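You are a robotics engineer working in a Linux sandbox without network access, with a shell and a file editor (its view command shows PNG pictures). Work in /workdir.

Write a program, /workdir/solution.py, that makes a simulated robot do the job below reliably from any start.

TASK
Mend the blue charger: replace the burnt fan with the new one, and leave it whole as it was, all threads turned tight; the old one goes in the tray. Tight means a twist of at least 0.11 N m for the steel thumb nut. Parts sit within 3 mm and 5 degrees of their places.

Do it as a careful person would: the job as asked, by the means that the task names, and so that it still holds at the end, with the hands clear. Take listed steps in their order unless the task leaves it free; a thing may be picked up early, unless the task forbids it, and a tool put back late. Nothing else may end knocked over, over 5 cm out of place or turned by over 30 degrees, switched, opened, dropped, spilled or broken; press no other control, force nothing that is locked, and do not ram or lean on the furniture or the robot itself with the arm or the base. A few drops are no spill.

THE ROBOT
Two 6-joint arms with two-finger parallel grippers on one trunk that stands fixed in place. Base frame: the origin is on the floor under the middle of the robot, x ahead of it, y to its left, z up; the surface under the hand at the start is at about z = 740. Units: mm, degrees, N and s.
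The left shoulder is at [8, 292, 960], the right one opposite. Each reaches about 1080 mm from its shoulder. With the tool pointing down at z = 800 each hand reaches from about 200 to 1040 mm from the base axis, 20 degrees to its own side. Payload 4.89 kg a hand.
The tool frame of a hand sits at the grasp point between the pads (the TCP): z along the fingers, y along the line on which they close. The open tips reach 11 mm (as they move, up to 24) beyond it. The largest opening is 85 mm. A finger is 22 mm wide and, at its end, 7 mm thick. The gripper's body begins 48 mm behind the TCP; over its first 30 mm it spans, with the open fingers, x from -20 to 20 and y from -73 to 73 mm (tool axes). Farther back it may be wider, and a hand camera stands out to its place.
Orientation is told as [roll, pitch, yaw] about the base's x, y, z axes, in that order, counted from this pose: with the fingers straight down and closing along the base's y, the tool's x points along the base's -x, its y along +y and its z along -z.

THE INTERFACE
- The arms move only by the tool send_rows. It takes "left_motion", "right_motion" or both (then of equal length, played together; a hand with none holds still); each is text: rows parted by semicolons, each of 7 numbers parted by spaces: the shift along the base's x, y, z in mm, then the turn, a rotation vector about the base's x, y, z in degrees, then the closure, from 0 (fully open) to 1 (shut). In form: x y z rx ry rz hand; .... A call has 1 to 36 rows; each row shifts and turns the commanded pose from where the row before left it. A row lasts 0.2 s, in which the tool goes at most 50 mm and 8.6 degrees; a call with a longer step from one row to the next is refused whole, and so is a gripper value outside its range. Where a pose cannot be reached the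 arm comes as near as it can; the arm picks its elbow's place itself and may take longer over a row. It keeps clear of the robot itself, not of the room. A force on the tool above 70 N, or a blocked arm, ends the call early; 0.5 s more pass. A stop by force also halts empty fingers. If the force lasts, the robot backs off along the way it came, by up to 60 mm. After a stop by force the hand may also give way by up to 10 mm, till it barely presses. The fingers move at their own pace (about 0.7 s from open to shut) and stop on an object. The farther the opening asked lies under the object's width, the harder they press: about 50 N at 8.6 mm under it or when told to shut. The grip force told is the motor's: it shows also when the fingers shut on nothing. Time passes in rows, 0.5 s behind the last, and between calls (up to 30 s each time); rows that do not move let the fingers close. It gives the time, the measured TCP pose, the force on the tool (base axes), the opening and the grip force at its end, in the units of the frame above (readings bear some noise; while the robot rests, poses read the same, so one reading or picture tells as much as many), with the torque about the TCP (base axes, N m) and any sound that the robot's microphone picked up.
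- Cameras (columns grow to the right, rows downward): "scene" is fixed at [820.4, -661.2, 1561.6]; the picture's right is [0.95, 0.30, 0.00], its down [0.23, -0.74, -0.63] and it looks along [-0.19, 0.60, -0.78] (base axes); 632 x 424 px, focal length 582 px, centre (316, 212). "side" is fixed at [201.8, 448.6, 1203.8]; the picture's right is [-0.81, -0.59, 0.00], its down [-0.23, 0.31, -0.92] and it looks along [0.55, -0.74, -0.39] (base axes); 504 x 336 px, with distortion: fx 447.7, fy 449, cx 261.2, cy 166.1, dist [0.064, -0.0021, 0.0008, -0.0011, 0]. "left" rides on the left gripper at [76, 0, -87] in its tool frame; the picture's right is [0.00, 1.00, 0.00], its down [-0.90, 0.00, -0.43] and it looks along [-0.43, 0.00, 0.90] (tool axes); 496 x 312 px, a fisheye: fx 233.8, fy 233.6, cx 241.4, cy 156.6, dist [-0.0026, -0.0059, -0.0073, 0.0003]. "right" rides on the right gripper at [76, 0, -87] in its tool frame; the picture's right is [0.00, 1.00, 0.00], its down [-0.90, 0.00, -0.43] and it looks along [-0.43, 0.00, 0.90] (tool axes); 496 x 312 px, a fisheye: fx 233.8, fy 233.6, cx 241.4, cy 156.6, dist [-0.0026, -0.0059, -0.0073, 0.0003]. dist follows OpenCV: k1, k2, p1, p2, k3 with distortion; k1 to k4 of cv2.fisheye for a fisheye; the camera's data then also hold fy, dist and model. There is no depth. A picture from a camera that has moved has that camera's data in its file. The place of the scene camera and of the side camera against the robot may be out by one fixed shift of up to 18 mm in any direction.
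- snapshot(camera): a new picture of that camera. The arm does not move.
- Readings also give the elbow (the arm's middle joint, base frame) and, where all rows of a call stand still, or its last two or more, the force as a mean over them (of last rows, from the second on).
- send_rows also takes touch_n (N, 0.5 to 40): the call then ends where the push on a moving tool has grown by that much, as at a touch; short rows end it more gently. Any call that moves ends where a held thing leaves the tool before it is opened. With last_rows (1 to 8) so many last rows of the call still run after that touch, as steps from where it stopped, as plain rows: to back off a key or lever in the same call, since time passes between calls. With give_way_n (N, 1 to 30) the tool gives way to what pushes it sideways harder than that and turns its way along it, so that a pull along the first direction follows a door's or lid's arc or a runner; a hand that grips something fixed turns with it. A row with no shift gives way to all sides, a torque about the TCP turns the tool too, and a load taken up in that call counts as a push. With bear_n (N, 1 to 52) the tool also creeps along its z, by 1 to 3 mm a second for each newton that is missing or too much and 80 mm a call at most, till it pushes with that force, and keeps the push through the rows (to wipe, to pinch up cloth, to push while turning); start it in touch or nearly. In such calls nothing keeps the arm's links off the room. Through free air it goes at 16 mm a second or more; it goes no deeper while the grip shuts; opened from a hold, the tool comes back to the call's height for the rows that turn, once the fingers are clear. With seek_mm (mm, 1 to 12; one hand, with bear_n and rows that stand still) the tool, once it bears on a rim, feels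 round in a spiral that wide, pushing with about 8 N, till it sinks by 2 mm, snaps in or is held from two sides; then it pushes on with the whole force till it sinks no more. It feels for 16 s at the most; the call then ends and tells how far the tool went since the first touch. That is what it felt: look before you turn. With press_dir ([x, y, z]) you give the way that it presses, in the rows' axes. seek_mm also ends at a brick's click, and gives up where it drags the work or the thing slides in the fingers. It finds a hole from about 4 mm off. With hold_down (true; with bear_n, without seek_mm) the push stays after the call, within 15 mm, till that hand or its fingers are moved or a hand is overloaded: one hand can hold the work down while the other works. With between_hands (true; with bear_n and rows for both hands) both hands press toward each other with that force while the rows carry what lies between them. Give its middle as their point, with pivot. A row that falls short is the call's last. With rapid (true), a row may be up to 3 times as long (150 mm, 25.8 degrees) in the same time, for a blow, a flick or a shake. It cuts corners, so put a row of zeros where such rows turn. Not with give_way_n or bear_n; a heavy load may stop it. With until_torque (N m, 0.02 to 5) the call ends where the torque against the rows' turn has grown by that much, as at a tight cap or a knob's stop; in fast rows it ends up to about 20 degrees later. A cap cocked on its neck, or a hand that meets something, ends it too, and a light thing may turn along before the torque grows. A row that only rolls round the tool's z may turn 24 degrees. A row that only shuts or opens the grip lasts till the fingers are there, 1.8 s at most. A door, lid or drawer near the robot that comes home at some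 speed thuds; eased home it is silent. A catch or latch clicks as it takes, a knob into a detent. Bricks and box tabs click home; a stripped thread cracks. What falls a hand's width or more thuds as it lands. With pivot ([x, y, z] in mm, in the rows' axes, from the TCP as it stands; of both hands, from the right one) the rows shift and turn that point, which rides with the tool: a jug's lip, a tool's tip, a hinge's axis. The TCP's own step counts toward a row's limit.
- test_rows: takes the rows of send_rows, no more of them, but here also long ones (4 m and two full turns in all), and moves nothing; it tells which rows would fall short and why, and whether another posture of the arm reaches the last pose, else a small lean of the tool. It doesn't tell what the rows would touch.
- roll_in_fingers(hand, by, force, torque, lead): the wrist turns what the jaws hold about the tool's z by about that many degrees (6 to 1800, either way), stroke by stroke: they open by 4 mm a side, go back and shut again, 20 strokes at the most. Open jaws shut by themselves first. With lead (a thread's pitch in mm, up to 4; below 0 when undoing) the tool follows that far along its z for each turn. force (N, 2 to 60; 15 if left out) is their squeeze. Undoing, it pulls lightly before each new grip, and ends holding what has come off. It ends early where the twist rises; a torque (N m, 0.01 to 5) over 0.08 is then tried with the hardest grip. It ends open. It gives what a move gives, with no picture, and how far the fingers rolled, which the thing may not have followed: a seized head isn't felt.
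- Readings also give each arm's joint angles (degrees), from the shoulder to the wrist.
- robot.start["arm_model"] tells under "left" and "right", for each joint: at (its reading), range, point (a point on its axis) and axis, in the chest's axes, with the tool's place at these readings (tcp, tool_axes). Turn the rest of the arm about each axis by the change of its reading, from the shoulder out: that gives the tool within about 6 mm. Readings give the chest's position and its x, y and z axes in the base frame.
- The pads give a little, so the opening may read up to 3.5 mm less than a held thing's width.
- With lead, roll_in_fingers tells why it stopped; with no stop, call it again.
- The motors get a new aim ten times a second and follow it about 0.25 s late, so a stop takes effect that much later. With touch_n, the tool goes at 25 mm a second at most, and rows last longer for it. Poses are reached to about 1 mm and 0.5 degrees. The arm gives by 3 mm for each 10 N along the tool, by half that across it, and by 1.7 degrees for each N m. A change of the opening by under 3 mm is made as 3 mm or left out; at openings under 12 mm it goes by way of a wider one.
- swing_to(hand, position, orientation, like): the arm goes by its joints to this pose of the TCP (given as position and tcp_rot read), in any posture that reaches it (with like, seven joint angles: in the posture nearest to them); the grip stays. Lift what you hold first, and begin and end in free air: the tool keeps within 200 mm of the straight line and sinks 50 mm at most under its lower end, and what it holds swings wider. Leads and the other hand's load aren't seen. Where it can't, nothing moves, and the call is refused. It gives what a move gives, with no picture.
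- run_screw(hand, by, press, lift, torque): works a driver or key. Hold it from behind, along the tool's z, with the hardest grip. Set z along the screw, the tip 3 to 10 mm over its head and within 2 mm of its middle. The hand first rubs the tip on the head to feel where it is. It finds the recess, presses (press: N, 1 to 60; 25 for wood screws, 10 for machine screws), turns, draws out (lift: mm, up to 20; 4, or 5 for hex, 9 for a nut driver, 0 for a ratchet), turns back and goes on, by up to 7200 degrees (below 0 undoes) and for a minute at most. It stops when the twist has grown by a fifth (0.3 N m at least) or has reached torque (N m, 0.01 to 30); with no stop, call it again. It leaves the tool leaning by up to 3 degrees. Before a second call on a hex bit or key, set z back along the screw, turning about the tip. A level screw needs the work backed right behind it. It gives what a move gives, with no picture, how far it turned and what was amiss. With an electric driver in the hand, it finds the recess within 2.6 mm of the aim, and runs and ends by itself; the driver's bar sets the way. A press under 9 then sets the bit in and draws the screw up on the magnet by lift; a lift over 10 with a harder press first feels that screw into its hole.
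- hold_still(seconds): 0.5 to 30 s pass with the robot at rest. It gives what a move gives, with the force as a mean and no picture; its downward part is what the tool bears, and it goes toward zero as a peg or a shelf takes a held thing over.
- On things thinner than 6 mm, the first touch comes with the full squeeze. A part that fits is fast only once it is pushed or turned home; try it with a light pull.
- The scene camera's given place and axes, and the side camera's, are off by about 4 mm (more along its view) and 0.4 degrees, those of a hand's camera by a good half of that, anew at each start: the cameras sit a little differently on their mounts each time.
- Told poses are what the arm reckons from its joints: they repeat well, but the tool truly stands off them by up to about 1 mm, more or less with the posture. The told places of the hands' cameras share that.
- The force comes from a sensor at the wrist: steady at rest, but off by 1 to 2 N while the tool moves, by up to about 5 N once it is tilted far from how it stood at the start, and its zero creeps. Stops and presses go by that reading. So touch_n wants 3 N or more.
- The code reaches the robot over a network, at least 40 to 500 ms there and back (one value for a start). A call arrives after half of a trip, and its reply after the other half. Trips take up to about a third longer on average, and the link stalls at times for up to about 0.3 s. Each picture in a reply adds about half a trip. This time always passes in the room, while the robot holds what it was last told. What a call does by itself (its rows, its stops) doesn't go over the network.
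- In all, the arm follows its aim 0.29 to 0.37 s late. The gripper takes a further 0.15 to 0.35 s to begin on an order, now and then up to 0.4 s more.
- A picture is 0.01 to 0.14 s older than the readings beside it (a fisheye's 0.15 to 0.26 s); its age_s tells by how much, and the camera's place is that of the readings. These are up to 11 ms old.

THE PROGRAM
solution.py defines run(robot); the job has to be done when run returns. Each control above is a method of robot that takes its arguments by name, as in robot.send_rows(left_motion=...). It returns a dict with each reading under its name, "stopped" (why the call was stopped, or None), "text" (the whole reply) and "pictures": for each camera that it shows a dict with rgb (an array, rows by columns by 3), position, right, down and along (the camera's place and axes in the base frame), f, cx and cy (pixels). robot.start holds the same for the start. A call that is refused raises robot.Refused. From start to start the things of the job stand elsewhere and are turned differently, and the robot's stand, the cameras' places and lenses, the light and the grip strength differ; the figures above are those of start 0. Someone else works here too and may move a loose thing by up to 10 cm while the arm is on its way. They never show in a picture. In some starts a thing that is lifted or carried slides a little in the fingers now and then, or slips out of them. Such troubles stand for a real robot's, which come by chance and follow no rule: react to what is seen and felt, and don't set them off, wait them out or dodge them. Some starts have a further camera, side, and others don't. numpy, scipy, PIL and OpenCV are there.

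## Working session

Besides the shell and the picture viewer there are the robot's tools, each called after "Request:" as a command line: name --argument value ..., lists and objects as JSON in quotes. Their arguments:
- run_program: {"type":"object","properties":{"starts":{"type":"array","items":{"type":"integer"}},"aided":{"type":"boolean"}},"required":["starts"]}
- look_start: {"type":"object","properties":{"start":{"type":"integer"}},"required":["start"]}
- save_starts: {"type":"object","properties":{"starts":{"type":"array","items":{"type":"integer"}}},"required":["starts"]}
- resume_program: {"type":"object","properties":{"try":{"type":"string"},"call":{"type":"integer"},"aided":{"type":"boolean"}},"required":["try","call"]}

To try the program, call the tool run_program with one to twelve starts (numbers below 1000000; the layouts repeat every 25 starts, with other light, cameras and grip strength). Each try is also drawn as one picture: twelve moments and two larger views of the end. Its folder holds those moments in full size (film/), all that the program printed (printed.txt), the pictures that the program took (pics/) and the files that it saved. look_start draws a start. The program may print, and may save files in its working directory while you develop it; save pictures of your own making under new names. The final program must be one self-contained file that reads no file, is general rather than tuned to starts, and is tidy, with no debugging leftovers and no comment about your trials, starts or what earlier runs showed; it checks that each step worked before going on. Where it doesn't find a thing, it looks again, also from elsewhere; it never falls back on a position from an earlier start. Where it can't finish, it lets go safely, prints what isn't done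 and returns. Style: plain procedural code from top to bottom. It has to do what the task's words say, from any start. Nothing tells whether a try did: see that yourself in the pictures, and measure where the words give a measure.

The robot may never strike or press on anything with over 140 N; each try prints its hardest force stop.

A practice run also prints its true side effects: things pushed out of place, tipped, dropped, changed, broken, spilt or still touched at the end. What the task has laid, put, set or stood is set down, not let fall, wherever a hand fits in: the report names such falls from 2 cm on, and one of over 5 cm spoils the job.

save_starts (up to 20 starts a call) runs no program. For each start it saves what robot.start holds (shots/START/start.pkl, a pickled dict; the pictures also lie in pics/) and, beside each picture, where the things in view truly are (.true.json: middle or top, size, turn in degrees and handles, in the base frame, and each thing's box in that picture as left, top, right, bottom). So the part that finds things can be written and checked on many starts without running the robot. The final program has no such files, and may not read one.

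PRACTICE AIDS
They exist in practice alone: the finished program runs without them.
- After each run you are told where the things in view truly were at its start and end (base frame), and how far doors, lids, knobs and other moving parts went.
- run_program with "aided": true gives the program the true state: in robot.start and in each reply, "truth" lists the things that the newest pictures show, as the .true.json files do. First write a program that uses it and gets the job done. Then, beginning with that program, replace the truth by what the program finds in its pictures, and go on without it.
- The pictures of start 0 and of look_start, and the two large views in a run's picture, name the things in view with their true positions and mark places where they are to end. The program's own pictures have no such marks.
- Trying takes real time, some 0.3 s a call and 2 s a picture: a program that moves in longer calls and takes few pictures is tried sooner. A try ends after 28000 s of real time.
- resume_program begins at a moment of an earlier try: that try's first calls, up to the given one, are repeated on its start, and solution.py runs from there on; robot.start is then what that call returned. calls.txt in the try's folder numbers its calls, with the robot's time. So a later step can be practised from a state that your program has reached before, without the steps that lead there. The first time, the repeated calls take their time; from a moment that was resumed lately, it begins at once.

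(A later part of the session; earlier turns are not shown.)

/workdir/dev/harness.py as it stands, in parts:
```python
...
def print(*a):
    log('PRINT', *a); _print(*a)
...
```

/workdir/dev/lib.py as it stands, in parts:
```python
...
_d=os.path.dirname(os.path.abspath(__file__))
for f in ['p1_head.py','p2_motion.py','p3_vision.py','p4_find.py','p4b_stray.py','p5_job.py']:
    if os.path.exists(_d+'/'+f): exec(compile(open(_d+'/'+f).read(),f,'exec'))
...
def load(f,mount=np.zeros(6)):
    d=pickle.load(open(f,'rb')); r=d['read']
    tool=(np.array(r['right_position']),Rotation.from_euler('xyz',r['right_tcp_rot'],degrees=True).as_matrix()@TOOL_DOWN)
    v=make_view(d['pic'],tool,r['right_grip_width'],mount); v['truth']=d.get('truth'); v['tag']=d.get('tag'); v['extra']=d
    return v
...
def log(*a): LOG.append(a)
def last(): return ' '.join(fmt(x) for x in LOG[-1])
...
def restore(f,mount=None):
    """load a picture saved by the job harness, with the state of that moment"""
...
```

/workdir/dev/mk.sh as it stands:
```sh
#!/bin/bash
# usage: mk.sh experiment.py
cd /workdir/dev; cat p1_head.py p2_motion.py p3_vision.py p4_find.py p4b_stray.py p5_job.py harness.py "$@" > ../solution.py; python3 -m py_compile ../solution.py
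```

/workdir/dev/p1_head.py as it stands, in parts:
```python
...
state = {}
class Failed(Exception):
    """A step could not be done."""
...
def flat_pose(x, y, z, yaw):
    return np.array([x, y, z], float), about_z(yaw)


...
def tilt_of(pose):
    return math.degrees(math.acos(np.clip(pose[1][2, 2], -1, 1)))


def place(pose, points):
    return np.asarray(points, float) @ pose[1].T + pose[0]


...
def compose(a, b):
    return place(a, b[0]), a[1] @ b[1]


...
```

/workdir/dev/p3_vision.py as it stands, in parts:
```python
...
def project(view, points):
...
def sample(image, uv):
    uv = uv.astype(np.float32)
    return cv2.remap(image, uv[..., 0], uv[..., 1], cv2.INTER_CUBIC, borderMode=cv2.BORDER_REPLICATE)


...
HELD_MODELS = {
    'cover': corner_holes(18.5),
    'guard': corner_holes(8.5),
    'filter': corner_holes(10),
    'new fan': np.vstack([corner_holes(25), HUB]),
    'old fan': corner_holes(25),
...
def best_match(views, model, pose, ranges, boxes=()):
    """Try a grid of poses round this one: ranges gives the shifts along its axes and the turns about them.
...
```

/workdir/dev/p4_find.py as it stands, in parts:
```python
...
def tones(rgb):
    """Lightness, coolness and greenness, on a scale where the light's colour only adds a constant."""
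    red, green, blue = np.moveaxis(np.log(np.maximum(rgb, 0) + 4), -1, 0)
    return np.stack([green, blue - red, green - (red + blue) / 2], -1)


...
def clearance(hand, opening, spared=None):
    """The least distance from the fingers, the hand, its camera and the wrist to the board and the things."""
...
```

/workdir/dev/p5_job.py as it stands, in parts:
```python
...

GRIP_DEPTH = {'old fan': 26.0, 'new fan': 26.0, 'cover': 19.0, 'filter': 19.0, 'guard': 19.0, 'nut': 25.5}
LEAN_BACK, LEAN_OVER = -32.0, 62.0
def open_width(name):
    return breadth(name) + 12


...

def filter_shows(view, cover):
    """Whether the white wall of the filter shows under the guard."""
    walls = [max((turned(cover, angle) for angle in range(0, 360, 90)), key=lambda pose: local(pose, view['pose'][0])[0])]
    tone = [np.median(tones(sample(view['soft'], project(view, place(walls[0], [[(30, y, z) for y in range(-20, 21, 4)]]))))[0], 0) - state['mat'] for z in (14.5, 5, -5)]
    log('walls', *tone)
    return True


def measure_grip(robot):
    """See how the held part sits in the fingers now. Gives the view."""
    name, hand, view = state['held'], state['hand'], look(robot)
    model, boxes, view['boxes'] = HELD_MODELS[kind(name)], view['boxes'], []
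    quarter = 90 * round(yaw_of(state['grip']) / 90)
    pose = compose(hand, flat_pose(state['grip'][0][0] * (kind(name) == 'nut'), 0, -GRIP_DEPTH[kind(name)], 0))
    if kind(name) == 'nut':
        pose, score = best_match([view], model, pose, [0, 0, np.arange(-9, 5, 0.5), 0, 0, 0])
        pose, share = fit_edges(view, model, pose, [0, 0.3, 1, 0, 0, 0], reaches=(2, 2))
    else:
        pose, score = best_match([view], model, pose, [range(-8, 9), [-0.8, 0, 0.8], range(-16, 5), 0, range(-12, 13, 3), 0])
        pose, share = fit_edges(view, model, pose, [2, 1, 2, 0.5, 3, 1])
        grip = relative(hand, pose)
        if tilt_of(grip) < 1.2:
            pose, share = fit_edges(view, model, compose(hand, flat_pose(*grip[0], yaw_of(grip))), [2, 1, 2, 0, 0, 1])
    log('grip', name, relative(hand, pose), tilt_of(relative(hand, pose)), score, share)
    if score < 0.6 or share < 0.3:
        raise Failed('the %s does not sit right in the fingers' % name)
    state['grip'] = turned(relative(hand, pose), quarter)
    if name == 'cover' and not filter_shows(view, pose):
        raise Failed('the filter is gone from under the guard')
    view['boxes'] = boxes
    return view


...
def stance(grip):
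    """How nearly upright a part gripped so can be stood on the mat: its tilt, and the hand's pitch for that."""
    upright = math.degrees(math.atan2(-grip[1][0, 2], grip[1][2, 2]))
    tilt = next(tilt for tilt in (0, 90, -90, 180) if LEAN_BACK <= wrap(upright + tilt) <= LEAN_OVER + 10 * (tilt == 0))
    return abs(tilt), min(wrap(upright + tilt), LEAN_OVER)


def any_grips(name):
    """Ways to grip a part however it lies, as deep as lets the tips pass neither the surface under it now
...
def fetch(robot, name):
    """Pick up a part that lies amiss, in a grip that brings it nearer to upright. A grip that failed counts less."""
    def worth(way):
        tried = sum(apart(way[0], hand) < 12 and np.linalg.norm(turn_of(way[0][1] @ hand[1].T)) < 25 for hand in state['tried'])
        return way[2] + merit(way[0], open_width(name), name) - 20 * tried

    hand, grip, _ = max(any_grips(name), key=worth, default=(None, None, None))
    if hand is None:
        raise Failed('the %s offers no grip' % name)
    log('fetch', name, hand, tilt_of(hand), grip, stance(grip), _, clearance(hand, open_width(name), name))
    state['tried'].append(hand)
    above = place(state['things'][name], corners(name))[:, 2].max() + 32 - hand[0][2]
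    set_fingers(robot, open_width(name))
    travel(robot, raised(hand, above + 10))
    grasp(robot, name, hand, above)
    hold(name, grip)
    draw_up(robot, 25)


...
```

View /workdir/runs/033_start100/film.png

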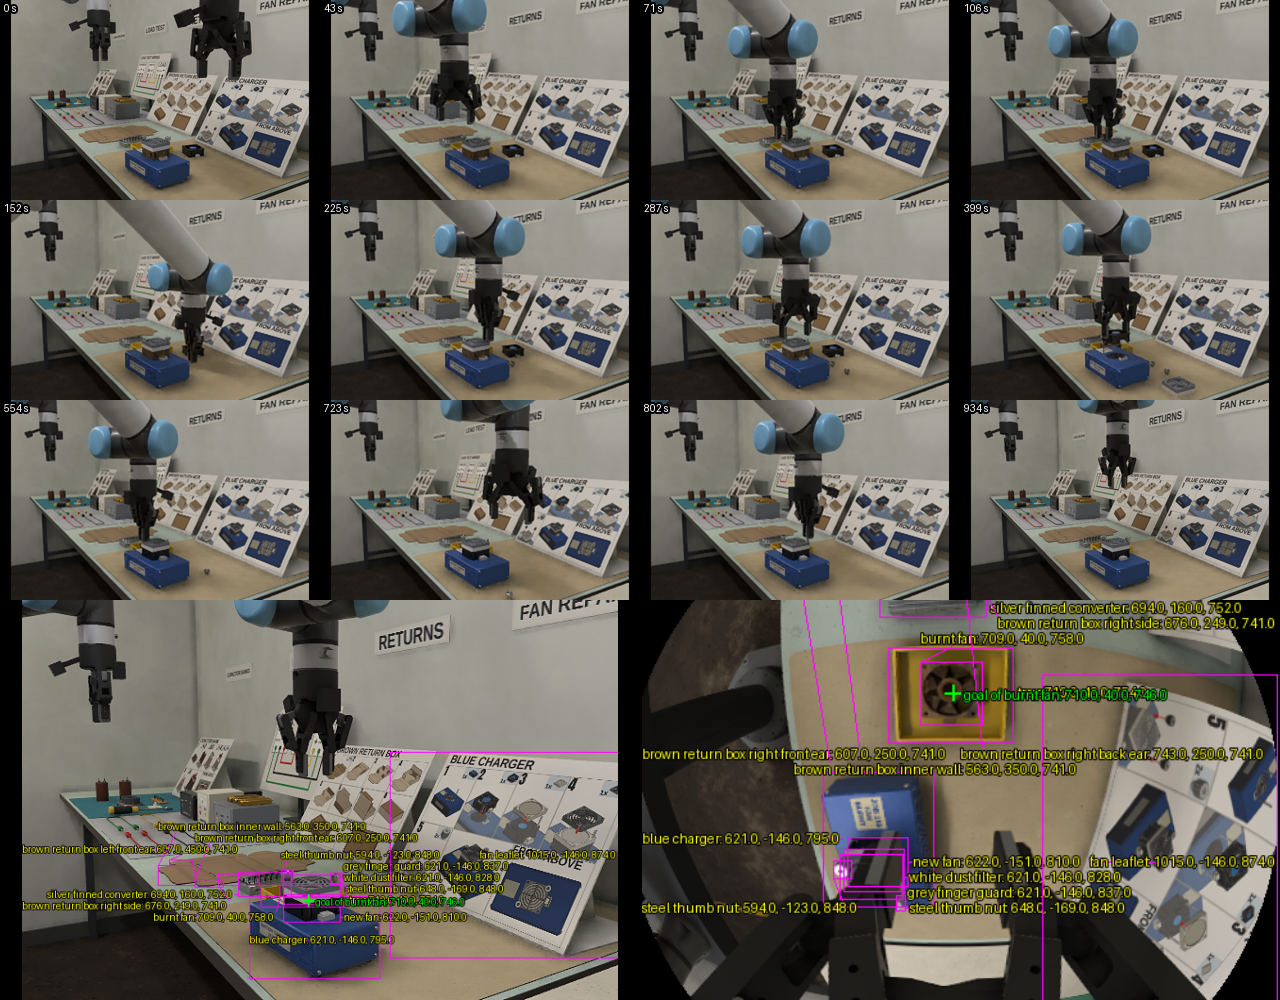

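```bash
cd /workdir/dev; python3 - <<'E'
s=open('p5_job.py').read()
a=s.index("def filter_shows"); b=s.index("def measure_grip")
s=s[:a]+'''def filter_shows(view, cover):
    """Whether the filter's wall shows under the guard's: lighter than that, and of nearly the same hue."""
    walls = place(cover, [[(-30, y, z) for y in range(-20, 21, 4)] for z in (5, 14.5)])
    light, cool, _ = np.subtract(*np.median(tones(sample(view['soft'], project(view, walls))), 1))
    log('walls', float(light), float(cool))
    return light > 0.15 and -0.19 < cool < 0.1


'''+s[b:]
s=s.replace("""    hand, grip, _ = max(any_grips(name), key=worth, default=(None, None, None))
    if hand is None:
        raise Failed('the %s offers no grip' % name)
    log('fetch', name, hand, tilt_of(hand), grip, stance(grip), _, clearance(hand, open_width(name), name))
""","""    ways = list(any_grips(name))
    if not ways:
        raise Failed('the %s offers no grip' % name)
    hand, grip, _ = max(ways, key=worth)
    log('fetch', name, hand, tilt_of(hand), grip, stance(grip), _, clearance(hand, open_width(name), name))
""")
s=s.replace("GRIP_DEPTH = {'old fan': 26.0, 'new fan': 26.0,","GRIP_DEPTH = {'old fan': 22.0, 'new fan': 22.0,")
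open('p5_job.py','w').write(s)
E
cat > t42.py <<'E'
from lib import *
for f in sorted(glob.glob('/workdir/runs/0[13][3569]_start*/*_measure_grip.pkl')):
    d=pickle.load(open(f,'rb'))
    if d['state']['held'] not in('guard','cover'): continue
    d['state'].setdefault('astray',set())
    v=restore(f); name=state['held']; hand=state['hand']; v['boxes']=[]
    pose=compose(hand,flat_pose(0,0,state['grip'][0][2],0))
    pose,score=best_match([v],HELD_MODELS[name],pose,[range(-8,9),[-0.8,0,0.8],range(-10,5),0,range(-12,13,3),0])
    if score<0.7: continue
    if name=='guard': pose=compose(pose,flat_pose(0,0,-10,0))
    print(f[14:30],name,filter_shows(v,pose),last()[5:],end=' | ')
E
python3 t42.py | fold -w 200
```

```text
016_start101/021 guard False  0.55 -0.24 | 016_start101/022 guard False  0.15 -0.22 | 016_start101/051 guard True  0.26 -0.12 | 016_start101/065 guard True  0.41 -0.05 | 016_start101/074 guard True  0
.43 -0.07 | 016_start101/078 guard True  0.17 -0.11 | 016_start101/080 guard True  0.26 -0.13 | 016_start101/083 guard True  0.42 -0.13 | 016_start101/084 guard False  0.56 -0.27 | 016_start101/085 gu
ard False  -0.03 -0.29 | 016_start113/024 guard False  0.55 -0.30 | 016_start113/025 guard False  0.24 -0.27 | 016_start115/024 guard False  0.55 -0.31 | 016_start115/025 guard False  0.23 -0.25 | 016
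_start130/021 guard False  0.57 -0.26 | 016_start130/022 guard False  -0.08 -0.29 | 016_start130/052 guard False  0.14 -0.10 | 016_start130/055 guard True  0.39 -0.07 | 016_start130/057 guard True  0.
48 -0.06 | 016_start130/059 guard True  0.47 -0.06 | 016_start130/061 guard True  0.44 -0.07 | 016_start149/021 guard False  0.41 -0.32 | 016_start149/022 guard False  0.33 -0.24 | 016_start149/051 gu
ard True  0.41 -0.10 | 016_start149/061 guard True  0.29 -0.04 | 016_start149/063 guard True  0.38 -0.14 | 016_start149/076 guard True  0.39 -0.13 | 016_start149/078 guard True  0.32 -0.14 | 016_start
149/079 guard True  0.53 -0.12 | 016_start149/081 guard True  0.26 -0.10 | 016_start149/082 guard False  0.47 -0.22 | 016_start149/083 guard False  0.31 -0.23 | 019_start202/021 guard False  0.64 -0.3
2 | 019_start202/022 guard False  0.32 -0.22 | 019_start202/050 guard False  0.12 -0.11 | 019_start203/021 guard False  0.54 -0.24 | 019_start203/022 guard False  0.13 -0.30 | 019_start203/049 guard T
rue  0.23 -0.15 | 019_start204/021 guard False  0.61 -0.25 | 019_start204/022 guard False  -0.21 -0.26 | 019_start204/049 guard True  0.17 -0.11 | 019_start206/021 guard False  0.47 -0.27 | 019_start2
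06/022 guard False  -0.04 -0.24 | 019_start207/021 guard False  0.63 -0.34 | 019_start207/022 guard False  0.08 -0.25 | 019_start207/049 guard False  0.42 -0.19 | 019_start208/021 guard False  0.57 -0
.26 | 019_start208/022 guard False  0.08 -0.22 | 019_start208/050 guard True  0.44 -0.17 | 019_start210/021 guard False  0.49 -0.27 | 019_start210/022 guard False  0.29 -0.25 | 019_start210/049 guard 
True  0.33 -0.15 | 019_start211/021 guard False  0.49 -0.27 | 019_start211/022 guard False  0.18 -0.26 | 019_start212/021 guard False  0.63 -0.25 | 019_start212/022 guard False  0.13 -0.26 | 019_start
212/049 guard True  0.22 -0.12 | 019_start214/025 guard False  0.41 -0.36 | 019_start214/026 guard False  0.19 -0.23 | 019_start214/053 guard False  0.14 -0.08 | 019_start216/021 guard False  0.51 -0.
30 | 019_start216/022 guard False  0.26 -0.25 | 019_start216/049 guard True  0.38 -0.17 | 033_start100/021 cover True  0.48 -0.10 | 033_start100/022 cover True  0.35 -0.10 | 033_start100/038 cover Tru
e  0.54 -0.11 | 033_start203/021 cover True  0.50 -0.10 | 033_start203/022 cover True  0.37 -0.11 | 033_start203/038 cover True  0.58 -0.10 | 033_start206/021 cover True  0.53 -0.09 | 033_start206/022
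 cover True  0.38 -0.10 | 033_start206/039 cover True  0.53 -0.10 | 033_start214/021 cover True  0.54 -0.10 | 033_start214/022 cover True  0.40 -0.10 | 033_start214/038 cover True  0.54 -0.08 | 
```

```bash
cd /workdir/dev; ./mk.sh
cat > sumrun.sh <<'E'
#!/bin/bash
# usage: sumrun.sh 034 : mishaps, seeks, sounds and slides of a run
for d in /workdir/runs/$1_start*; do echo "== $(basename $d) $(tail -1 $d/log.txt | cut -c1-60)"; grep -E 'Mishap|Stopped|!!|located|fetch|firm False|tighten False|lookout| search ' $d/log.txt | cut -c1-${2:-130};
grep -E ' grip (old fan|new fan|cover|guard|filter|nut)' $d/log.txt | sed -E 's/.*grip ([a-z 12]+) \(([^ ]+) [^ ]+ ([^ ]+) .*\) ([^ ]+) .*/\1 \2 \3 \4/' | awk '{z=$(NF-1); n=($1=="nut")?25.5:(($2=="fan")?22:19); if (-z>n+2.2 || $NF>1) printf "slid[%s] ", $0} END {print ""}' | grep slid; done
E
chmod +x sumrun.sh
```

```text
(no output)
```

Request:
run_program --starts '[301,302,304,305,307,308,309,310,311,312,313,315]'

```text
start 301: the program ran to its end; ended at 748 s after 407 calls; force stops 0; side effects: none; picture: runs/034_start301/film.png
truly, at the start (base frame, mm): blue charger middle [657.0, -105.0, 795.0], turned -97.0 degrees; new fan middle [596.0, -269.0, 754.0], turned 53.0 degrees; white dust filter middle [657.0, -105.0, 828.0], turned -97.0 degrees; grey finger guard middle [657.0, -105.0, 837.0], turned -97.0 degrees; steel thumb nut middle [636.0, -77.0, 848.0], turned -97.0 degrees; steel thumb nut middle [679.0, -133.0, 848.0], turned -97.0 degrees; burnt fan middle [657.0, -110.0, 810.0], turned -97.0 degrees; tray top [660.0, 90.0, 746.0], turned -90.0 degrees; silver finned converter middle [644.0, 210.0, 752.0], turned 3.0 degrees; brown return box right side middle [626.0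, 299.0, 741.0], turned to 0.0 degrees (shut 90.0, open 0.0); brown return box right back ear middle [693.0, 300.0, 741.0], turned to 0.0 degrees (shut 90.0, open 0.0); brown return box right front ear middle [557.0, 300.0, 741.0], turned to -0.0 degrees (shut 90.0, open 0.0); brown return box right lid wing middle [759.0, 310.0, 741.0], turned to 0.0 degrees (shut 90.0, open 0.0); brown return box middle [626.0, 400.0, 741.0], turned -90.0 degrees; brown return box back wall middle [694.0, 400.0, 741.0], turned to 0.0 degrees (shut 90.0, open 0.0); tray middle [660.0, 90.0, 754.0], turned -90.0 degrees
truly, at the end (base frame, mm): blue charger middle [657.0, -106.0, 795.0], turned -97.0 degrees; new fan middle [656.0, -110.0, 810.0], turned -97.0 degrees; white dust filter middle [657.0, -106.0, 828.0], turned -98.0 degrees; grey finger guard middle [657.0, -106.0, 837.0], turned -98.0 degrees; steel thumb nut middle [635.0, -78.0, 848.0], turned -2.0 degrees; steel thumb nut middle [678.0, -134.0, 848.0], turned 140.0 degrees; burnt fan middle [659.0, 91.0, 758.0], turned -90.0 degrees; tray top [660.0, 90.0, 746.0], turned -90.0 degrees; tray middle [660.0, 90.0, 754.0], turned -90.0 degrees; silver finned converter middle [644.0, 210.0, 752.0], turned 3.0 degrees; brown return box inner wall middle [513.0, 400.0, 741.0], turned to 0.0 degrees (shut 90.0, open 0.0); brown return box left front ear middle [557.0, 500.0, 741.0], turned to -0.0 degrees (shut 90.0, open 0.0); brown return box wall top middle [535.0, 400.0, 741.0], turned to -0.0 degrees (shut 90.0, open 0.0); brown return box front wall middle [558.0, 400.0, 741.0], turned to -0.0 degrees (shut 90.0, open 0.0); brown return box right side middle [626.0, 299.0, 741.0], turned to 0.0 degrees (shut 90.0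, open 0.0); brown return box right back ear middle [693.0, 300.0, 741.0], turned to 0.0 degrees (shut 90.0, open 0.0)
truly, parts that move: brown return box right side turns from 90 (shut) to 0 (open) degrees: 0 at the start, 0 to 0 on the way, 0 at the end; brown return box right back ear turns from 90 (shut) to 0 (open) degrees: 0 at the start, 0 to 0 on the way, 0 at the end; brown return box right front ear turns from 90 (shut) to 0 (open) degrees: -0 at the start, -0 to -0 on the way, -0 at the end; brown return box right lid wing turns from 90 (shut) to 0 (open) degrees: 0 at the start, 0 to 0 on the way, 0 at the end; brown return box back wall turns from 90 (shut) to 0 (open) degrees: 0 at the start, 0 to 0 on the way, 0 at the end; brown return box inner wall turns from 90 (shut) to 0 (open) degrees: 0 at the start, 0 to 0 on the way, 0 at the end; brown return box left front ear turns from 90 (shut) to 0 (open) degrees: -0 at the start, -0 to -0 on the way, -0 at the end; brown return box wall top turns from 90 (shut) to 0 (open) degrees: -0 at the start, -0 to -0 on the way, -0 at the end
Mishap: the new fan has moved.
Done: the new fan is in, both nuts are tight and the burnt fan is in the tray.

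start 302: the program ran to its end; ended at 799 s after 396 calls; force stops 0; side effects: none; picture: runs/034_start302/film.png
truly, at the start (base frame, mm): blue charger middle [630.0, -51.0, 795.0], turned -77.0 degrees; new fan middle [794.0, -9.0, 754.0], turned 57.0 degrees; white dust filter middle [630.0, -51.0, 828.0], turned -77.0 degrees; grey finger guard middle [630.0, -51.0, 837.0], turned -77.0 degrees; steel thumb nut middle [600.0, -33.0, 848.0], turned -77.0 degrees; steel thumb nut middle [660.0, -70.0, 848.0], turned -77.0 degrees; burnt fan middle [631.0, -56.0, 810.0], turned -77.0 degrees; tray top [710.0, 190.0, 746.0], turned -90.0 degrees; tray middle [710.0, 190.0, 754.0], turned -90.0 degrees; silver finned converter middle [694.0, 310.0, 752.0], turned 3.0 degrees; brown return box right front ear middle [607.0, 400.0, 741.0], turned to -0.0 degrees (shut 90.0, open 0.0); brown return box right side middle [676.0, 399.0, 741.0], turned to 0.0 degrees (shut 90.0, open 0.0); brown return box right back ear middle [743.0, 400.0, 741.0], turned to 0.0 degrees (shut 90.0, open 0.0)
truly, at the end (base frame, mm): blue charger middle [630.0, -52.0, 795.0], turned -76.0 degrees; new fan middle [631.0, -56.0, 810.0], turned -77.0 degrees; white dust filter middle [630.0, -51.0, 828.0], turned -76.0 degrees; grey finger guard middle [630.0, -51.0, 837.0], turned -76.0 degrees; steel thumb nut middle [599.0, -33.0, 848.0], turned -151.0 degrees; steel thumb nut middle [660.0, -70.0, 848.0], turned 175.0 degrees; burnt fan middle [709.0, 190.0, 758.0], turned -90.0 degrees; tray top [710.0, 190.0, 746.0], turned -90.0 degrees; tray middle [710.0, 190.0, 754.0], turned -90.0 degrees; silver finned converter middle [694.0, 310.0,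 752.0], turned 3.0 degrees; brown return box inner wall middle [563.0, 500.0, 741.0], turned to 0.0 degrees (shut 90.0, open 0.0); brown return box wall top middle [585.0, 500.0, 741.0], turned to -0.0 degrees (shut 90.0, open 0.0); brown return box right side middle [676.0, 399.0, 741.0], turned to 0.0 degrees (shut 90.0, open 0.0); brown return box right back ear middle [743.0, 400.0, 741.0], turned to 0.0 degrees (shut 90.0, open 0.0); brown return box front wall middle [608.0, 500.0, 741.0], turned to -0.0 degrees (shut 90.0, open 0.0); brown return box right front ear middle [607.0, 400.0, 741.0], turned to -0.0 degrees (shut 90.0, open 0.0)
truly, parts that move: brown return box right front ear turns from 90 (shut) to 0 (open) degrees: -0 at the start, -0 to -0 on the way, -0 at the end; brown return box right side turns from 90 (shut) to 0 (open) degrees: 0 at the start, 0 to 0 on the way, 0 at the end; brown return box right back ear turns from 90 (shut) to 0 (open) degrees: 0 at the start, 0 to 0 on the way, 0 at the end; brown return box inner wall turns from 90 (shut) to 0 (open) degrees: 0 at the start, 0 to 0 on the way, 0 at the end; brown return box wall top turns from 90 (shut) to 0 (open) degrees: -0 at the start, -0 to -0 on the way, -0 at the end; brown return box front wall turns from 90 (shut) to 0 (open) degrees: -0 at the start, -0 to -0 on the way, -0 at the end; brown return box left front ear turns from 90 (shut) to 0 (open) degrees: -0 at the start, -0 to -0 on the way, -0 at the end; brown return box left side turns from 90 (shut) to 0 (open) degrees: 0 at the start, 0 to 0 on the way, 0 at the end
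Done: the new fan is in, both nuts are tight and the burnt fan is in the tray.

start 304: the program ran to its end; ended at 927 s after 378 calls; force stops 0; side effects: none; picture: runs/034_start304/film.png
truly, at the start (base frame, mm): blue charger middle [852.0, -175.0, 795.0], turned -28.0 degrees; new fan middle [738.0, -354.0, 754.0], turned 158.0 degrees; white dust filter middle [852.0, -175.0, 828.0], turned -28.0 degrees; grey finger guard middle [852.0, -175.0, 837.0], turned -28.0 degrees; steel thumb nut middle [818.0, -186.0, 848.0], turned -28.0 degrees; steel thumb nut middle [886.0, -165.0, 848.0], turned -28.0 degrees; burnt fan middle [856.0, -178.0, 810.0], turned -28.0 degrees; tray top [760.0, -10.0, 746.0], turned -90.0 degrees; brown return box right front ear middle [657.0, 200.0, 741.0], turned to -0.0 degrees (shut 90.0, open 0.0); brown return box inner wall middle [613.0, 300.0, 741.0], turned to 0.0 degrees (shut 90.0, open 0.0); brown return box wall top middle [635.0, 300.0, 741.0], turned to -0.0 degrees (shut 90.0, open 0.0); brown return box front wall middle [658.0, 300.0, 741.0], turned to -0.0 degrees (shut 90.0, open 0.0); brown return box right side middle [726.0, 199.0, 741.0], turned to 0.0 degrees (shut 90.0, open 0.0); silver finned converter middle [744.0, 110.0, 752.0], turned 3.0 degrees; brown return box middle [726.0, 300.0, 741.0], turned -90.0 degrees; brown return box left front ear middle [657.0, 400.0, 741.0], turned to -0.0 degrees (shut 90.0, open 0.0)
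truly, at the end (base frame, mm): blue charger middle [848.0, -177.0, 795.0], turned -28.0 degrees; new fan middle [853.0, -179.0, 810.0], turned -28.0 degrees; white dust filter middle [848.0, -178.0, 828.0], turned -28.0 degrees; grey finger guard middle [848.0, -178.0, 837.0], turned -28.0 degrees; steel thumb nut middle [814.0, -188.0, 848.0], turned 74.0 degrees; steel thumb nut middle [882.0, -167.0, 848.0], turned 104.0 degrees; burnt fan middle [759.0, -10.0, 758.0], turned -90.0 degrees; tray top [760.0, -10.0, 746.0], turned -90.0 degrees; tray middle [760.0, -10.0, 754.0], turned -90.0 degrees; silver finned converter middle [744.0, 110.0, 752.0], turned 3.0 degrees; brown return box right back ear middle [793.0, 200.0, 741.0], turned to 0.0 degrees (shut 90.0, open 0.0); brown return box right lid wing middle [859.0, 210.0, 741.0], turned to 0.0 degrees (shut 90.0, open 0.0); brown return box right side middle [726.0, 199.0, 741.0], turned to 0.0 degrees (shut 90.0, open 0.0); brown return box right front ear middle [657.0, 200.0, 741.0], turned to -0.0 degrees (shut 90.0, open 0.0); fan leaflet middle [1102.0, -187.0, 874.0], turned -99.0 degrees; brown return box back wall middle [794.0, 300.0, 741.0], turned to 0.0 degrees (shut 90.0, open 0.0)
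truly, parts that move: brown return box right front ear turns from 90 (shut) to 0 (open) degrees: -0 at the start, -0 to -0 on the way, -0 at the end; brown return box inner wall turns from 90 (shut) to 0 (open) degrees: 0 at the start, 0 to 0 on the way, 0 at the end; brown return box wall top turns from 90 (shut) to 0 (open) degrees: -0 at the start, -0 to -0 on the way, -0 at the end; brown return box front wall turns from 90 (shut) to 0 (open) degrees: -0 at the start, -0 to -0 on the way, -0 at the end; brown return box right side turns from 90 (shut) to 0 (open) degrees: 0 at the start, 0 to 0 on the way, 0 at the end; brown return box left front ear turns from 90 (shut) to 0 (open) degrees: -0 at the start, -0 to -0 on the way, -0 at the end; brown return box left side turns from 90 (shut) to 0 (open) degrees: 0 at the start, 0 to 0 on the way, 0 at the end; brown return box right back ear turns from 90 (shut) to 0 (open) degrees: 0 at the start, 0 to 0 on the way, 0 at the end
Done: the new fan is in, both nuts are tight and the burnt fan is in the tray.

start 305: the program ran to its end; ended at 820 s after 395 calls; force stops 0; side effects: none; picture: runs/034_start305/film.png
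truly, at the start (base frame, mm): blue charger middle [847.0, -6.0, 795.0], turned -78.0 degrees; new fan middle [684.0, 21.0, 754.0], turned -132.0 degrees; white dust filter middle [847.0, -6.0, 828.0], turned -78.0 degrees; grey finger guard middle [847.0, -6.0, 837.0], turned -78.0 degrees; steel thumb nut middle [817.0, 13.0, 848.0], turned -78.0 degrees; steel thumb nut middle [877.0, -25.0, 848.0], turned -78.0 degrees; burnt fan middle [848.0, -11.0, 810.0], turned -78.0 degrees; tray top [810.0, 190.0, 746.0], turned -90.0 degrees; brown return box right front ear middle [707.0, 400.0, 741.0], turned to -0.0 degrees (shut 90.0, open 0.0); silver finned converter middle [794.0, 310.0, 752.0], turned 3.0 degrees; brown return box right side middle [776.0, 399.0, 741.0], turned to 0.0 degrees (shut 90.0, open 0.0); brown return box inner wall middle [663.0, 500.0, 741.0], turned to 0.0 degrees (shut 90.0, open 0.0); brown return box wall top middle [685.0, 500.0, 741.0], turned to -0.0 degrees (shut 90.0, open 0.0); tray middle [810.0, 190.0, 754.0], turned -90.0 degrees; brown return box front wall middle [708.0, 500.0, 741.0], turned to -0.0 degrees (shut 90.0, open 0.0); brown return box right back ear middle [843.0, 400.0, 741.0], turned to 0.0 degrees (shut 90.0, open 0.0)
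truly, at the end (base frame, mm): blue charger middle [846.0, -7.0, 795.0], turned -78.0 degrees; new fan middle [846.0, -11.0, 810.0], turned -78.0 degrees; white dust filter middle [845.0, -7.0, 828.0], turned -78.0 degrees; grey finger guard middle [845.0, -7.0, 837.0], turned -78.0 degrees; steel thumb nut middle [816.0, 13.0, 848.0], turned -154.0 degrees; steel thumb nut middle [875.0, -26.0, 848.0], turned 55.0 degrees; burnt fan middle [808.0, 190.0, 758.0], turned -90.0 degrees; tray top [809.0, 190.0, 746.0], turned -90.0 degrees; tray middle [809.0, 190.0, 754.0], turned -90.0 degrees; silver finned converter middle [794.0, 310.0, 752.0], turned 3.0 degrees; fan leaflet middle [1066.0, 34.0, 874.0], turned -87.0 degrees; brown return box right side middle [776.0, 399.0, 741.0], turned to 0.0 degrees (shut 90.0, open 0.0); brown return box right back ear middle [843.0, 400.0, 741.0], turned to 0.0 degrees (shut 90.0, open 0.0); brown return box right front ear middle [707.0, 400.0, 741.0], turned to -0.0 degrees (shut 90.0, open 0.0); brown return box right lid wing middle [909.0, 410.0, 741.0], turned to 0.0 degrees (shut 90.0, open 0.0); brown return box inner wall middle [663.0, 500.0, 741.0], turned to 0.0 degrees (shut 90.0, open 0.0)
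truly, parts that move: brown return box right front ear turns from 90 (shut) to 0 (open) degrees: -0 at the start, -0 to -0 on the way, -0 at the end; brown return box right side turns from 90 (shut) to 0 (open) degrees: 0 at the start, 0 to 0 on the way, 0 at the end; brown return box inner wall turns from 90 (shut) to 0 (open) degrees: 0 at the start, 0 to 0 on the way, 0 at the end; brown return box wall top turns from 90 (shut) to 0 (open) degrees: -0 at the start, -0 to -0 on the way, -0 at the end; brown return box front wall turns from 90 (shut) to 0 (open) degrees: -0 at the start, -0 to -0 on the way, -0 at the end; brown return box right back ear turns from 90 (shut) to 0 (open) degrees: 0 at the start, 0 to 0 on the way, 0 at the end; brown return box left front ear turns from 90 (shut) to 0 (open) degrees: -0 at the start, -0 to -0 on the way, -0 at the end; brown return box right lid wing turns from 90 (shut) to 0 (open) degrees: 0 at the start, 0 to 0 on the way, 0 at the end
Done: the new fan is in, both nuts are tight and the burnt fan is in the tray.

start 307: the program ran to its end; ended at 588 s after 273 calls; force stops 0; side effects: none; picture: runs/034_start307/film.png
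truly, at the start (base frame, mm): blue charger middle [592.0, -107.0, 795.0], turned -97.0 degrees; new fan middle [741.0, -91.0, 754.0], turned 103.0 degrees; white dust filter middle [592.0, -107.0, 828.0], turned -97.0 degrees; grey finger guard middle [592.0, -107.0, 837.0], turned -97.0 degrees; steel thumb nut middle [570.0, -79.0, 848.0], turned -97.0 degrees; steel thumb nut middle [614.0, -134.0, 848.0], turned -97.0 degrees; burnt fan middle [592.0, -111.0, 810.0], turned -97.0 degrees; tray top [659.0, 90.0, 746.0], turned -90.0 degrees; silver finned converter middle [644.0, 211.0, 752.0], turned 3.0 degrees; brown return box right front ear middle [556.0, 300.0, 741.0], turned to -0.0 degrees (shut 90.0, open 0.0); brown return box right side middle [626.0, 300.0, 741.0], turned to 0.0 degrees (shut 90.0, open 0.0); tray middle [659.0, 90.0, 754.0], turned -90.0 degrees; brown return box right back ear middle [693.0, 300.0, 741.0], turned to 0.0 degrees (shut 90.0, open 0.0); brown return box wall top middle [535.0, 400.0, 741.0], turned to -0.0 degrees (shut 90.0, open 0.0); brown return box inner wall middle [513.0, 400.0, 741.0], turned to 0.0 degrees (shut 90.0, open 0.0); brown return box front wall middle [557.0, 400.0, 741.0], turned to -0.0 degrees (shut 90.0, open 0.0)
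truly, at the end (base frame, mm): blue charger middle [592.0, -107.0, 795.0], turned -97.0 degrees; new fan middle [690.0, -128.0, 754.0], turned 104.0 degrees; white dust filter middle [530.0, 61.0, 747.0], turned -36.0 degrees; grey finger guard middle [530.0, 61.0, 756.0], turned -36.0 degrees; steel thumb nut middle [701.0, -210.0, 749.0], turned 22.0 degrees; steel thumb nut middle [560.0, -260.0, 749.0], turned -42.0 degrees; burnt fan middle [659.0, 91.0, 758.0], turned -90.0 degrees; tray top [659.0, 90.0, 746.0], turned -90.0 degrees; brown return box inner wall middle [513.0, 400.0, 741.0], turned to 0.0 degrees (shut 90.0, open 0.0); brown return box left front ear middle [556.0, 501.0, 741.0], turned to -0.0 degrees (shut 90.0, open 0.0); brown return box wall top middle [535.0, 400.0, 741.0], turned to -0.0 degrees (shut 90.0, open 0.0); brown return box front wall middle [557.0, 400.0, 741.0], turned to -0.0 degrees (shut 90.0, open 0.0); brown return box left side middle [626.0, 501.0, 741.0], turned to 0.0 degrees (shut 90.0, open 0.0); brown return box middle [626.0, 400.0, 741.0], turned -90.0 degrees; tray middle [659.0, 90.0, 754.0], turned -90.0 degrees; brown return box right front ear middle [556.0, 300.0, 741.0], turned to -0.0 degrees (shut 90.0, open 0.0)
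truly, parts that move: brown return box right front ear turns from 90 (shut) to 0 (open) degrees: -0 at the start, -0 to -0 on the way, -0 at the end; brown return box right side turns from 90 (shut) to 0 (open) degrees: 0 at the start, 0 to 0 on the way, 0 at the end; brown return box right back ear turns from 90 (shut) to 0 (open) degrees: 0 at the start, 0 to 0 on the way, 0 at the end; brown return box wall top turns from 90 (shut) to 0 (open) degrees: -0 at the start, -0 to -0 on the way, -0 at the end; brown return box inner wall turns from 90 (shut) to 0 (open) degrees: 0 at the start, 0 to 0 on the way, 0 at the end; brown return box front wall turns from 90 (shut) to 0 (open) degrees: -0 at the start, -0 to -0 on the way, -0 at the end; brown return box left front ear turns from 90 (shut) to 0 (open) degrees: -0 at the start, -0 to -0 on the way, -0 at the end; brown return box left side turns from 90 (shut) to 0 (open) degrees: 0 at the start, 0 to 0 on the way, 0 at the end
Mishap: the new fan has moved.
Stopped: the new fan is not to be found. Not done: fit the new fan, put the filter back, put the guard back, screw the first nut tight, screw the second nut tight.

start 308: the program ran to its end; ended at 746 s after 392 calls; force stops 0; side effects: none; picture: runs/034_start308/film.png
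truly, at the start (base frame, mm): blue charger middle [814.0, -48.0, 795.0], turned -103.0 degrees; new fan middle [637.0, 1.0, 754.0], turned -144.0 degrees; white dust filter middle [814.0, -48.0, 828.0], turned -103.0 degrees; grey finger guard middle [814.0, -48.0, 837.0], turned -103.0 degrees; steel thumb nut middle [795.0, -18.0, 848.0], turned -103.0 degrees; steel thumb nut middle [833.0, -78.0, 848.0], turned -103.0 degrees; burnt fan middle [813.0, -53.0, 810.0], turned -103.0 degrees; tray top [710.0, 140.0, 746.0], turned -90.0 degrees; silver finned converter middle [694.0, 260.0, 752.0], turned 3.0 degrees; brown return box right front ear middle [607.0, 350.0, 741.0], turned to -0.0 degrees (shut 90.0, open 0.0); brown return box right side middle [676.0, 349.0, 741.0], turned to 0.0 degrees (shut 90.0, open 0.0); tray middle [710.0, 140.0, 754.0], turned -90.0 degrees; brown return box right back ear middle [743.0, 350.0, 741.0], turned to 0.0 degrees (shut 90.0, open 0.0); brown return box wall top middle [585.0, 450.0, 741.0], turned to -0.0 degrees (shut 90.0, open 0.0); brown return box inner wall middle [563.0, 450.0, 741.0], turned to 0.0 degrees (shut 90.0, open 0.0); brown return box front wall middle [608.0, 450.0, 741.0], turned to -0.0 degrees (shut 90.0, open 0.0)
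truly, at the end (base frame, mm): blue charger middle [813.0, -48.0, 795.0], turned -103.0 degrees; new fan middle [813.0, -53.0, 810.0], turned -103.0 degrees; white dust filter middle [813.0, -48.0, 828.0], turned -103.0 degrees; grey finger guard middle [813.0, -49.0, 837.0], turned -103.0 degrees; steel thumb nut middle [795.0, -19.0, 848.0], turned -4.0 degrees; steel thumb nut middle [832.0, -78.0, 848.0], turned -9.0 degrees; burnt fan middle [710.0, 140.0, 758.0], turned -89.0 degrees; tray top [710.0, 140.0, 746.0], turned -90.0 degrees; tray middle [710.0, 140.0, 754.0], turned -90.0 degrees; silver finned converter middle [694.0, 260.0, 752.0], turned 3.0 degrees; brown return box inner wall middle [563.0, 450.0, 741.0], turned to 0.0 degrees (shut 90.0, open 0.0); brown return box wall top middle [585.0, 450.0, 741.0], turned to -0.0 degrees (shut 90.0, open 0.0); brown return box right side middle [676.0, 349.0, 741.0], turned to 0.0 degrees (shut 90.0, open 0.0); brown return box right back ear middle [743.0, 350.0, 741.0], turned to 0.0 degrees (shut 90.0, open 0.0); brown return box front wall middle [608.0, 450.0, 741.0], turned to -0.0 degrees (shut 90.0, open 0.0); fan leaflet middle [1033.0, -20.0, 874.0], turned -89.0 degrees
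truly, parts that move: brown return box right front ear turns from 90 (shut) to 0 (open) degrees: -0 at the start, -0 to -0 on the way, -0 at the end; brown return box right side turns from 90 (shut) to 0 (open) degrees: 0 at the start, 0 to 0 on the way, 0 at the end; brown return box right back ear turns from 90 (shut) to 0 (open) degrees: 0 at the start, 0 to 0 on the way, 0 at the end; brown return box wall top turns from 90 (shut) to 0 (open) degrees: -0 at the start, -0 to -0 on the way, -0 at the end; brown return box inner wall turns from 90 (shut) to 0 (open) degrees: 0 at the start, 0 to 0 on the way, 0 at the end; brown return box front wall turns from 90 (shut) to 0 (open) degrees: -0 at the start, -0 to -0 on the way, -0 at the end; brown return box left front ear turns from 90 (shut) to 0 (open) degrees: -0 at the start, -0 to -0 on the way, -0 at the end; brown return box left side turns from 90 (shut) to 0 (open) degrees: 0 at the start, 0 to 0 on the way, 0 at the end
Done: the new fan is in, both nuts are tight and the burnt fan is in the tray.

start 309: the program ran to its end; ended at 769 s after 397 calls; force stops 0; side effects: none; picture: runs/034_start309/film.png
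truly, at the start (base frame, mm): blue charger middle [824.0, -26.0, 795.0], turned -48.0 degrees; new fan middle [582.0, -191.0, 754.0], turned 3.0 degrees; white dust filter middle [824.0, -26.0, 828.0], turned -48.0 degrees; grey finger guard middle [824.0, -26.0, 837.0], turned -48.0 degrees; steel thumb nut middle [789.0, -25.0, 848.0], turned -48.0 degrees; steel thumb nut middle [859.0, -28.0, 848.0], turned -48.0 degrees; burnt fan middle [827.0, -30.0, 810.0], turned -48.0 degrees; tray top [619.0, 41.0, 746.0], turned -10.0 degrees; silver finned converter middle [694.0, 310.0, 752.0], turned 3.0 degrees; tray middle [619.0, 41.0, 754.0], turned -10.0 degrees; brown return box right front ear middle [607.0, 400.0, 741.0], turned to -0.0 degrees (shut 90.0, open 0.0); brown return box right side middle [676.0, 399.0, 741.0], turned to 0.0 degrees (shut 90.0, open 0.0); brown return box right back ear middle [743.0, 400.0, 741.0], turned to 0.0 degrees (shut 90.0, open 0.0); brown return box inner wall middle [563.0, 500.0, 741.0], turned to 0.0 degrees (shut 90.0, open 0.0); brown return box wall top middle [585.0, 500.0, 741.0], turned to -0.0 degrees (shut 90.0, open 0.0); brown return box front wall middle [608.0, 500.0, 741.0], turned to -0.0 degrees (shut 90.0, open 0.0)
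truly, at the end (base frame, mm): blue charger middle [824.0, -27.0, 795.0], turned -47.0 degrees; new fan middle [827.0, -31.0, 810.0], turned -47.0 degrees; white dust filter middle [824.0, -27.0, 828.0], turned -47.0 degrees; grey finger guard middle [824.0, -27.0, 837.0], turned -47.0 degrees; steel thumb nut middle [788.0, -26.0, 848.0], turned 55.0 degrees; steel thumb nut middle [859.0, -28.0, 848.0], turned 87.0 degrees; burnt fan middle [618.0, 40.0, 758.0], turned -10.0 degrees; tray top [619.0, 41.0, 746.0], turned -10.0 degrees; tray middle [619.0, 41.0, 754.0], turned -10.0 degrees; brown return box inner wall middle [563.0, 500.0, 741.0], turned to 0.0 degrees (shut 90.0, open 0.0); brown return box wall top middle [585.0, 500.0, 741.0], turned to -0.0 degrees (shut 90.0, open 0.0); brown return box front wall middle [608.0, 500.0, 741.0], turned to -0.0 degrees (shut 90.0, open 0.0); silver finned converter middle [694.0, 310.0, 752.0], turned 3.0 degrees; brown return box right front ear middle [607.0, 400.0, 741.0], turned to -0.0 degrees (shut 90.0, open 0.0); brown return box left front ear middle [607.0, 600.0, 741.0], turned to -0.0 degrees (shut 90.0, open 0.0); brown return box middle [676.0, 500.0, 741.0], turned -90.0 degrees
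truly, parts that move: brown return box right front ear turns from 90 (shut) to 0 (open) degrees: -0 at the start, -0 to -0 on the way, -0 at the end; brown return box right side turns from 90 (shut) to 0 (open) degrees: 0 at the start, 0 to 0 on the way, 0 at the end; brown return box right back ear turns from 90 (shut) to 0 (open) degrees: 0 at the start, 0 to 0 on the way, 0 at the end; brown return box inner wall turns from 90 (shut) to 0 (open) degrees: 0 at the start, 0 to 0 on the way, 0 at the end; brown return box wall top turns from 90 (shut) to 0 (open) degrees: -0 at the start, -0 to -0 on the way, -0 at the end; brown return box front wall turns from 90 (shut) to 0 (open) degrees: -0 at the start, -0 to -0 on the way, -0 at the end; brown return box left front ear turns from 90 (shut) to 0 (open) degrees: -0 at the start, -0 to -0 on the way, -0 at the end
Done: the new fan is in, both nuts are tight and the burnt fan is in the tray.

start 310: the program ran to its end; ended at 799 s after 382 calls; force stops 0; side effects: none; picture: runs/034_start310/film.png
truly, at the start (base frame, mm): blue charger middle [781.0, -80.0, 795.0], turned -137.0 degrees; new fan middle [594.0, -83.0, 754.0], turned -164.0 degrees; white dust filter middle [781.0, -80.0, 828.0], turned -137.0 degrees; grey finger guard middle [781.0, -80.0, 837.0], turned -137.0 degrees; steel thumb nut middle [782.0, -45.0, 848.0], turned -137.0 degrees; steel thumb nut middle [780.0, -116.0, 848.0], turned -137.0 degrees; burnt fan middle [778.0, -83.0, 810.0], turned -137.0 degrees; tray top [710.0, 140.0, 746.0], turned -90.0 degrees; silver finned converter middle [694.0, 260.0, 752.0], turned 3.0 degrees; tray middle [710.0, 140.0, 754.0], turned -90.0 degrees; brown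 return box right front ear middle [607.0, 350.0, 741.0], turned to -0.0 degrees (shut 90.0, open 0.0); brown return box right side middle [676.0, 349.0, 741.0], turned to 0.0 degrees (shut 90.0, open 0.0); brown return box right back ear middle [743.0, 350.0, 741.0], turned to 0.0 degrees (shut 90.0, open 0.0); brown return box front wall middle [608.0, 450.0, 741.0], turned to -0.0 degrees (shut 90.0, open 0.0); brown return box right lid wing middle [809.0, 360.0, 741.0], turned to 0.0 degrees (shut 90.0, open 0.0); brown return box wall top middle [585.0, 450.0, 741.0], turned to -0.0 degrees (shut 90.0, open 0.0)
truly, at the end (base frame, mm): blue charger middle [781.0, -80.0, 795.0], turned -136.0 degrees; new fan middle [778.0, -83.0, 810.0], turned -136.0 degrees; white dust filter middle [781.0, -80.0, 828.0], turned -136.0 degrees; grey finger guard middle [781.0, -80.0, 837.0], turned -136.0 degrees; steel thumb nut middle [782.0, -45.0, 848.0], turned -5.0 degrees; steel thumb nut middle [780.0, -115.0, 848.0], turned 79.0 degrees; burnt fan middle [709.0, 139.0, 758.0], turned -90.0 degrees; tray top [710.0, 140.0, 746.0], turned -90.0 degrees; tray middle [710.0, 140.0, 754.0], turned -90.0 degrees; silver finned converter middle [694.0, 260.0, 752.0], turned 3.0 degrees; brown return box inner wall middle [563.0, 450.0, 741.0], turned to 0.0 degrees (shut 90.0, open 0.0); brown return box wall top middle [585.0, 450.0, 741.0], turned to -0.0 degrees (shut 90.0, open 0.0); brown return box right side middle [676.0, 349.0, 741.0], turned to 0.0 degrees (shut 90.0, open 0.0); brown return box right back ear middle [743.0, 350.0, 741.0], turned to 0.0 degrees (shut 90.0, open 0.0); brown return box front wall middle [608.0, 450.0, 741.0], turned to -0.0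 degrees (shut 90.0, open 0.0); brown return box right front ear middle [607.0, 350.0, 741.0], turned to -0.0 degrees (shut 90.0, open 0.0)
truly, parts that move: brown return box right front ear turns from 90 (shut) to 0 (open) degrees: -0 at the start, -0 to -0 on the way, -0 at the end; brown return box right side turns from 90 (shut) to 0 (open) degrees: 0 at the start, 0 to 0 on the way, 0 at the end; brown return box right back ear turns from 90 (shut) to 0 (open) degrees: 0 at the start, 0 to 0 on the way, 0 at the end; brown return box front wall turns from 90 (shut) to 0 (open) degrees: -0 at the start, -0 to -0 on the way, -0 at the end; brown return box right lid wing turns from 90 (shut) to 0 (open) degrees: 0 at the start, 0 to 0 on the way, 0 at the end; brown return box wall top turns from 90 (shut) to 0 (open) degrees: -0 at the start, -0 to -0 on the way, -0 at the end; brown return box inner wall turns from 90 (shut) to 0 (open) degrees: 0 at the start, 0 to 0 on the way, 0 at the end; brown return box left front ear turns from 90 (shut) to 0 (open) degrees: -0 at the start, -0 to -0 on the way, -0 at the end
Done: the new fan is in, both nuts are tight and the burnt fan is in the tray.

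start 311: the program ran to its end; ended at 723 s after 375 calls; force stops 0; side effects: none; picture: runs/034_start311/film.png
truly, at the start (base frame, mm): blue charger middle [849.0, -62.0, 795.0], turned -118.0 degrees; new fan middle [909.0, -224.0, 754.0], turned 82.0 degrees; white dust filter middle [849.0, -62.0, 828.0], turned -118.0 degrees; grey finger guard middle [849.0, -62.0, 837.0], turned -118.0 degrees; steel thumb nut middle [838.0, -28.0, 848.0], turned -118.0 degrees; steel thumb nut middle [859.0, -95.0, 848.0], turned -118.0 degrees; burnt fan middle [846.0, -66.0, 810.0], turned -118.0 degrees; tray top [860.0, 140.0, 746.0], turned -90.0 degrees; brown return box right front ear middle [757.0, 350.0, 741.0], turned to -0.0 degrees (shut 90.0, open 0.0); silver finned converter middle [844.0, 260.0, 752.0], turned 3.0 degrees; tray middle [860.0, 140.0, 754.0], turned -90.0 degrees; brown return box right side middle [826.0, 349.0, 741.0], turned to 0.0 degrees (shut 90.0, open 0.0); brown return box inner wall middle [713.0, 450.0, 741.0], turned to 0.0 degrees (shut 90.0, open 0.0); brown return box wall top middle [735.0, 450.0, 741.0], turned to -0.0 degrees (shut 90.0, open 0.0); brown return box front wall middle [758.0, 450.0, 741.0], turned to -0.0 degrees (shut 90.0, open 0.0); brown return box right back ear middle [893.0, 350.0, 741.0], turned to 0.0 degrees (shut 90.0, open 0.0)
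truly, at the end (base frame, mm): blue charger middle [848.0, -62.0, 795.0], turned -118.0 degrees; new fan middle [847.0, -66.0, 810.0], turned -118.0 degrees; white dust filter middle [849.0, -63.0, 828.0], turned -118.0 degrees; grey finger guard middle [849.0, -63.0, 837.0], turned -118.0 degrees; steel thumb nut middle [838.0, -29.0, 848.0], turned 152.0 degrees; steel thumb nut middle [859.0, -96.0, 848.0], turned 139.0 degrees; burnt fan middle [859.0, 138.0, 758.0], turned -92.0 degrees; tray top [859.0, 140.0, 746.0], turned -90.0 degrees; tray middle [859.0, 140.0, 754.0], turned -90.0 degrees; silver finned converter middle [844.0, 260.0, 752.0], turned 3.0 degrees; brown return box right side middle [826.0, 349.0, 741.0], turned to 0.0 degrees (shut 90.0, open 0.0); brown return box right back ear middle [893.0, 350.0, 741.0], turned to 0.0 degrees (shut 90.0, open 0.0); brown return box right front ear middle [757.0, 350.0, 741.0], turned to -0.0 degrees (shut 90.0, open 0.0); brown return box right lid wing middle [959.0, 360.0, 741.0], turned to 0.0 degrees (shut 90.0, open 0.0); fan leaflet middle [1208.0, -37.0, 874.0], turned -91.0 degrees; brown return box inner wall middle [713.0, 450.0, 741.0], turned to 0.0 degrees (shut 90.0, open 0.0)
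truly, parts that move: brown return box right front ear turns from 90 (shut) to 0 (open) degrees: -0 at the start, -0 to -0 on the way, -0 at the end; brown return box right side turns from 90 (shut) to 0 (open) degrees: 0 at the start, 0 to 0 on the way, 0 at the end; brown return box inner wall turns from 90 (shut) to 0 (open) degrees: 0 at the start, 0 to 0 on the way, 0 at the end; brown return box wall top turns from 90 (shut) to 0 (open) degrees: -0 at the start, -0 to -0 on the way, -0 at the end; brown return box front wall turns from 90 (shut) to 0 (open) degrees: -0 at the start, -0 to -0 on the way, -0 at the end; brown return box right back ear turns from 90 (shut) to 0 (open) degrees: 0 at the start, 0 to 0 on the way, 0 at the end; brown return box right lid wing turns from 90 (shut) to 0 (open) degrees: 0 at the start, 0 to 0 on the way, 0 at the end; brown return box back wall turns from 90 (shut) to 0 (open) degrees: 0 at the start, 0 to 0 on the way, 0 at the end
Done: the new fan is in, both nuts are tight and the burnt fan is in the tray.

start 312: the program ran to its end; ended at 856 s after 372 calls; force stops 0; side effects: none; picture: runs/034_start312/film.png
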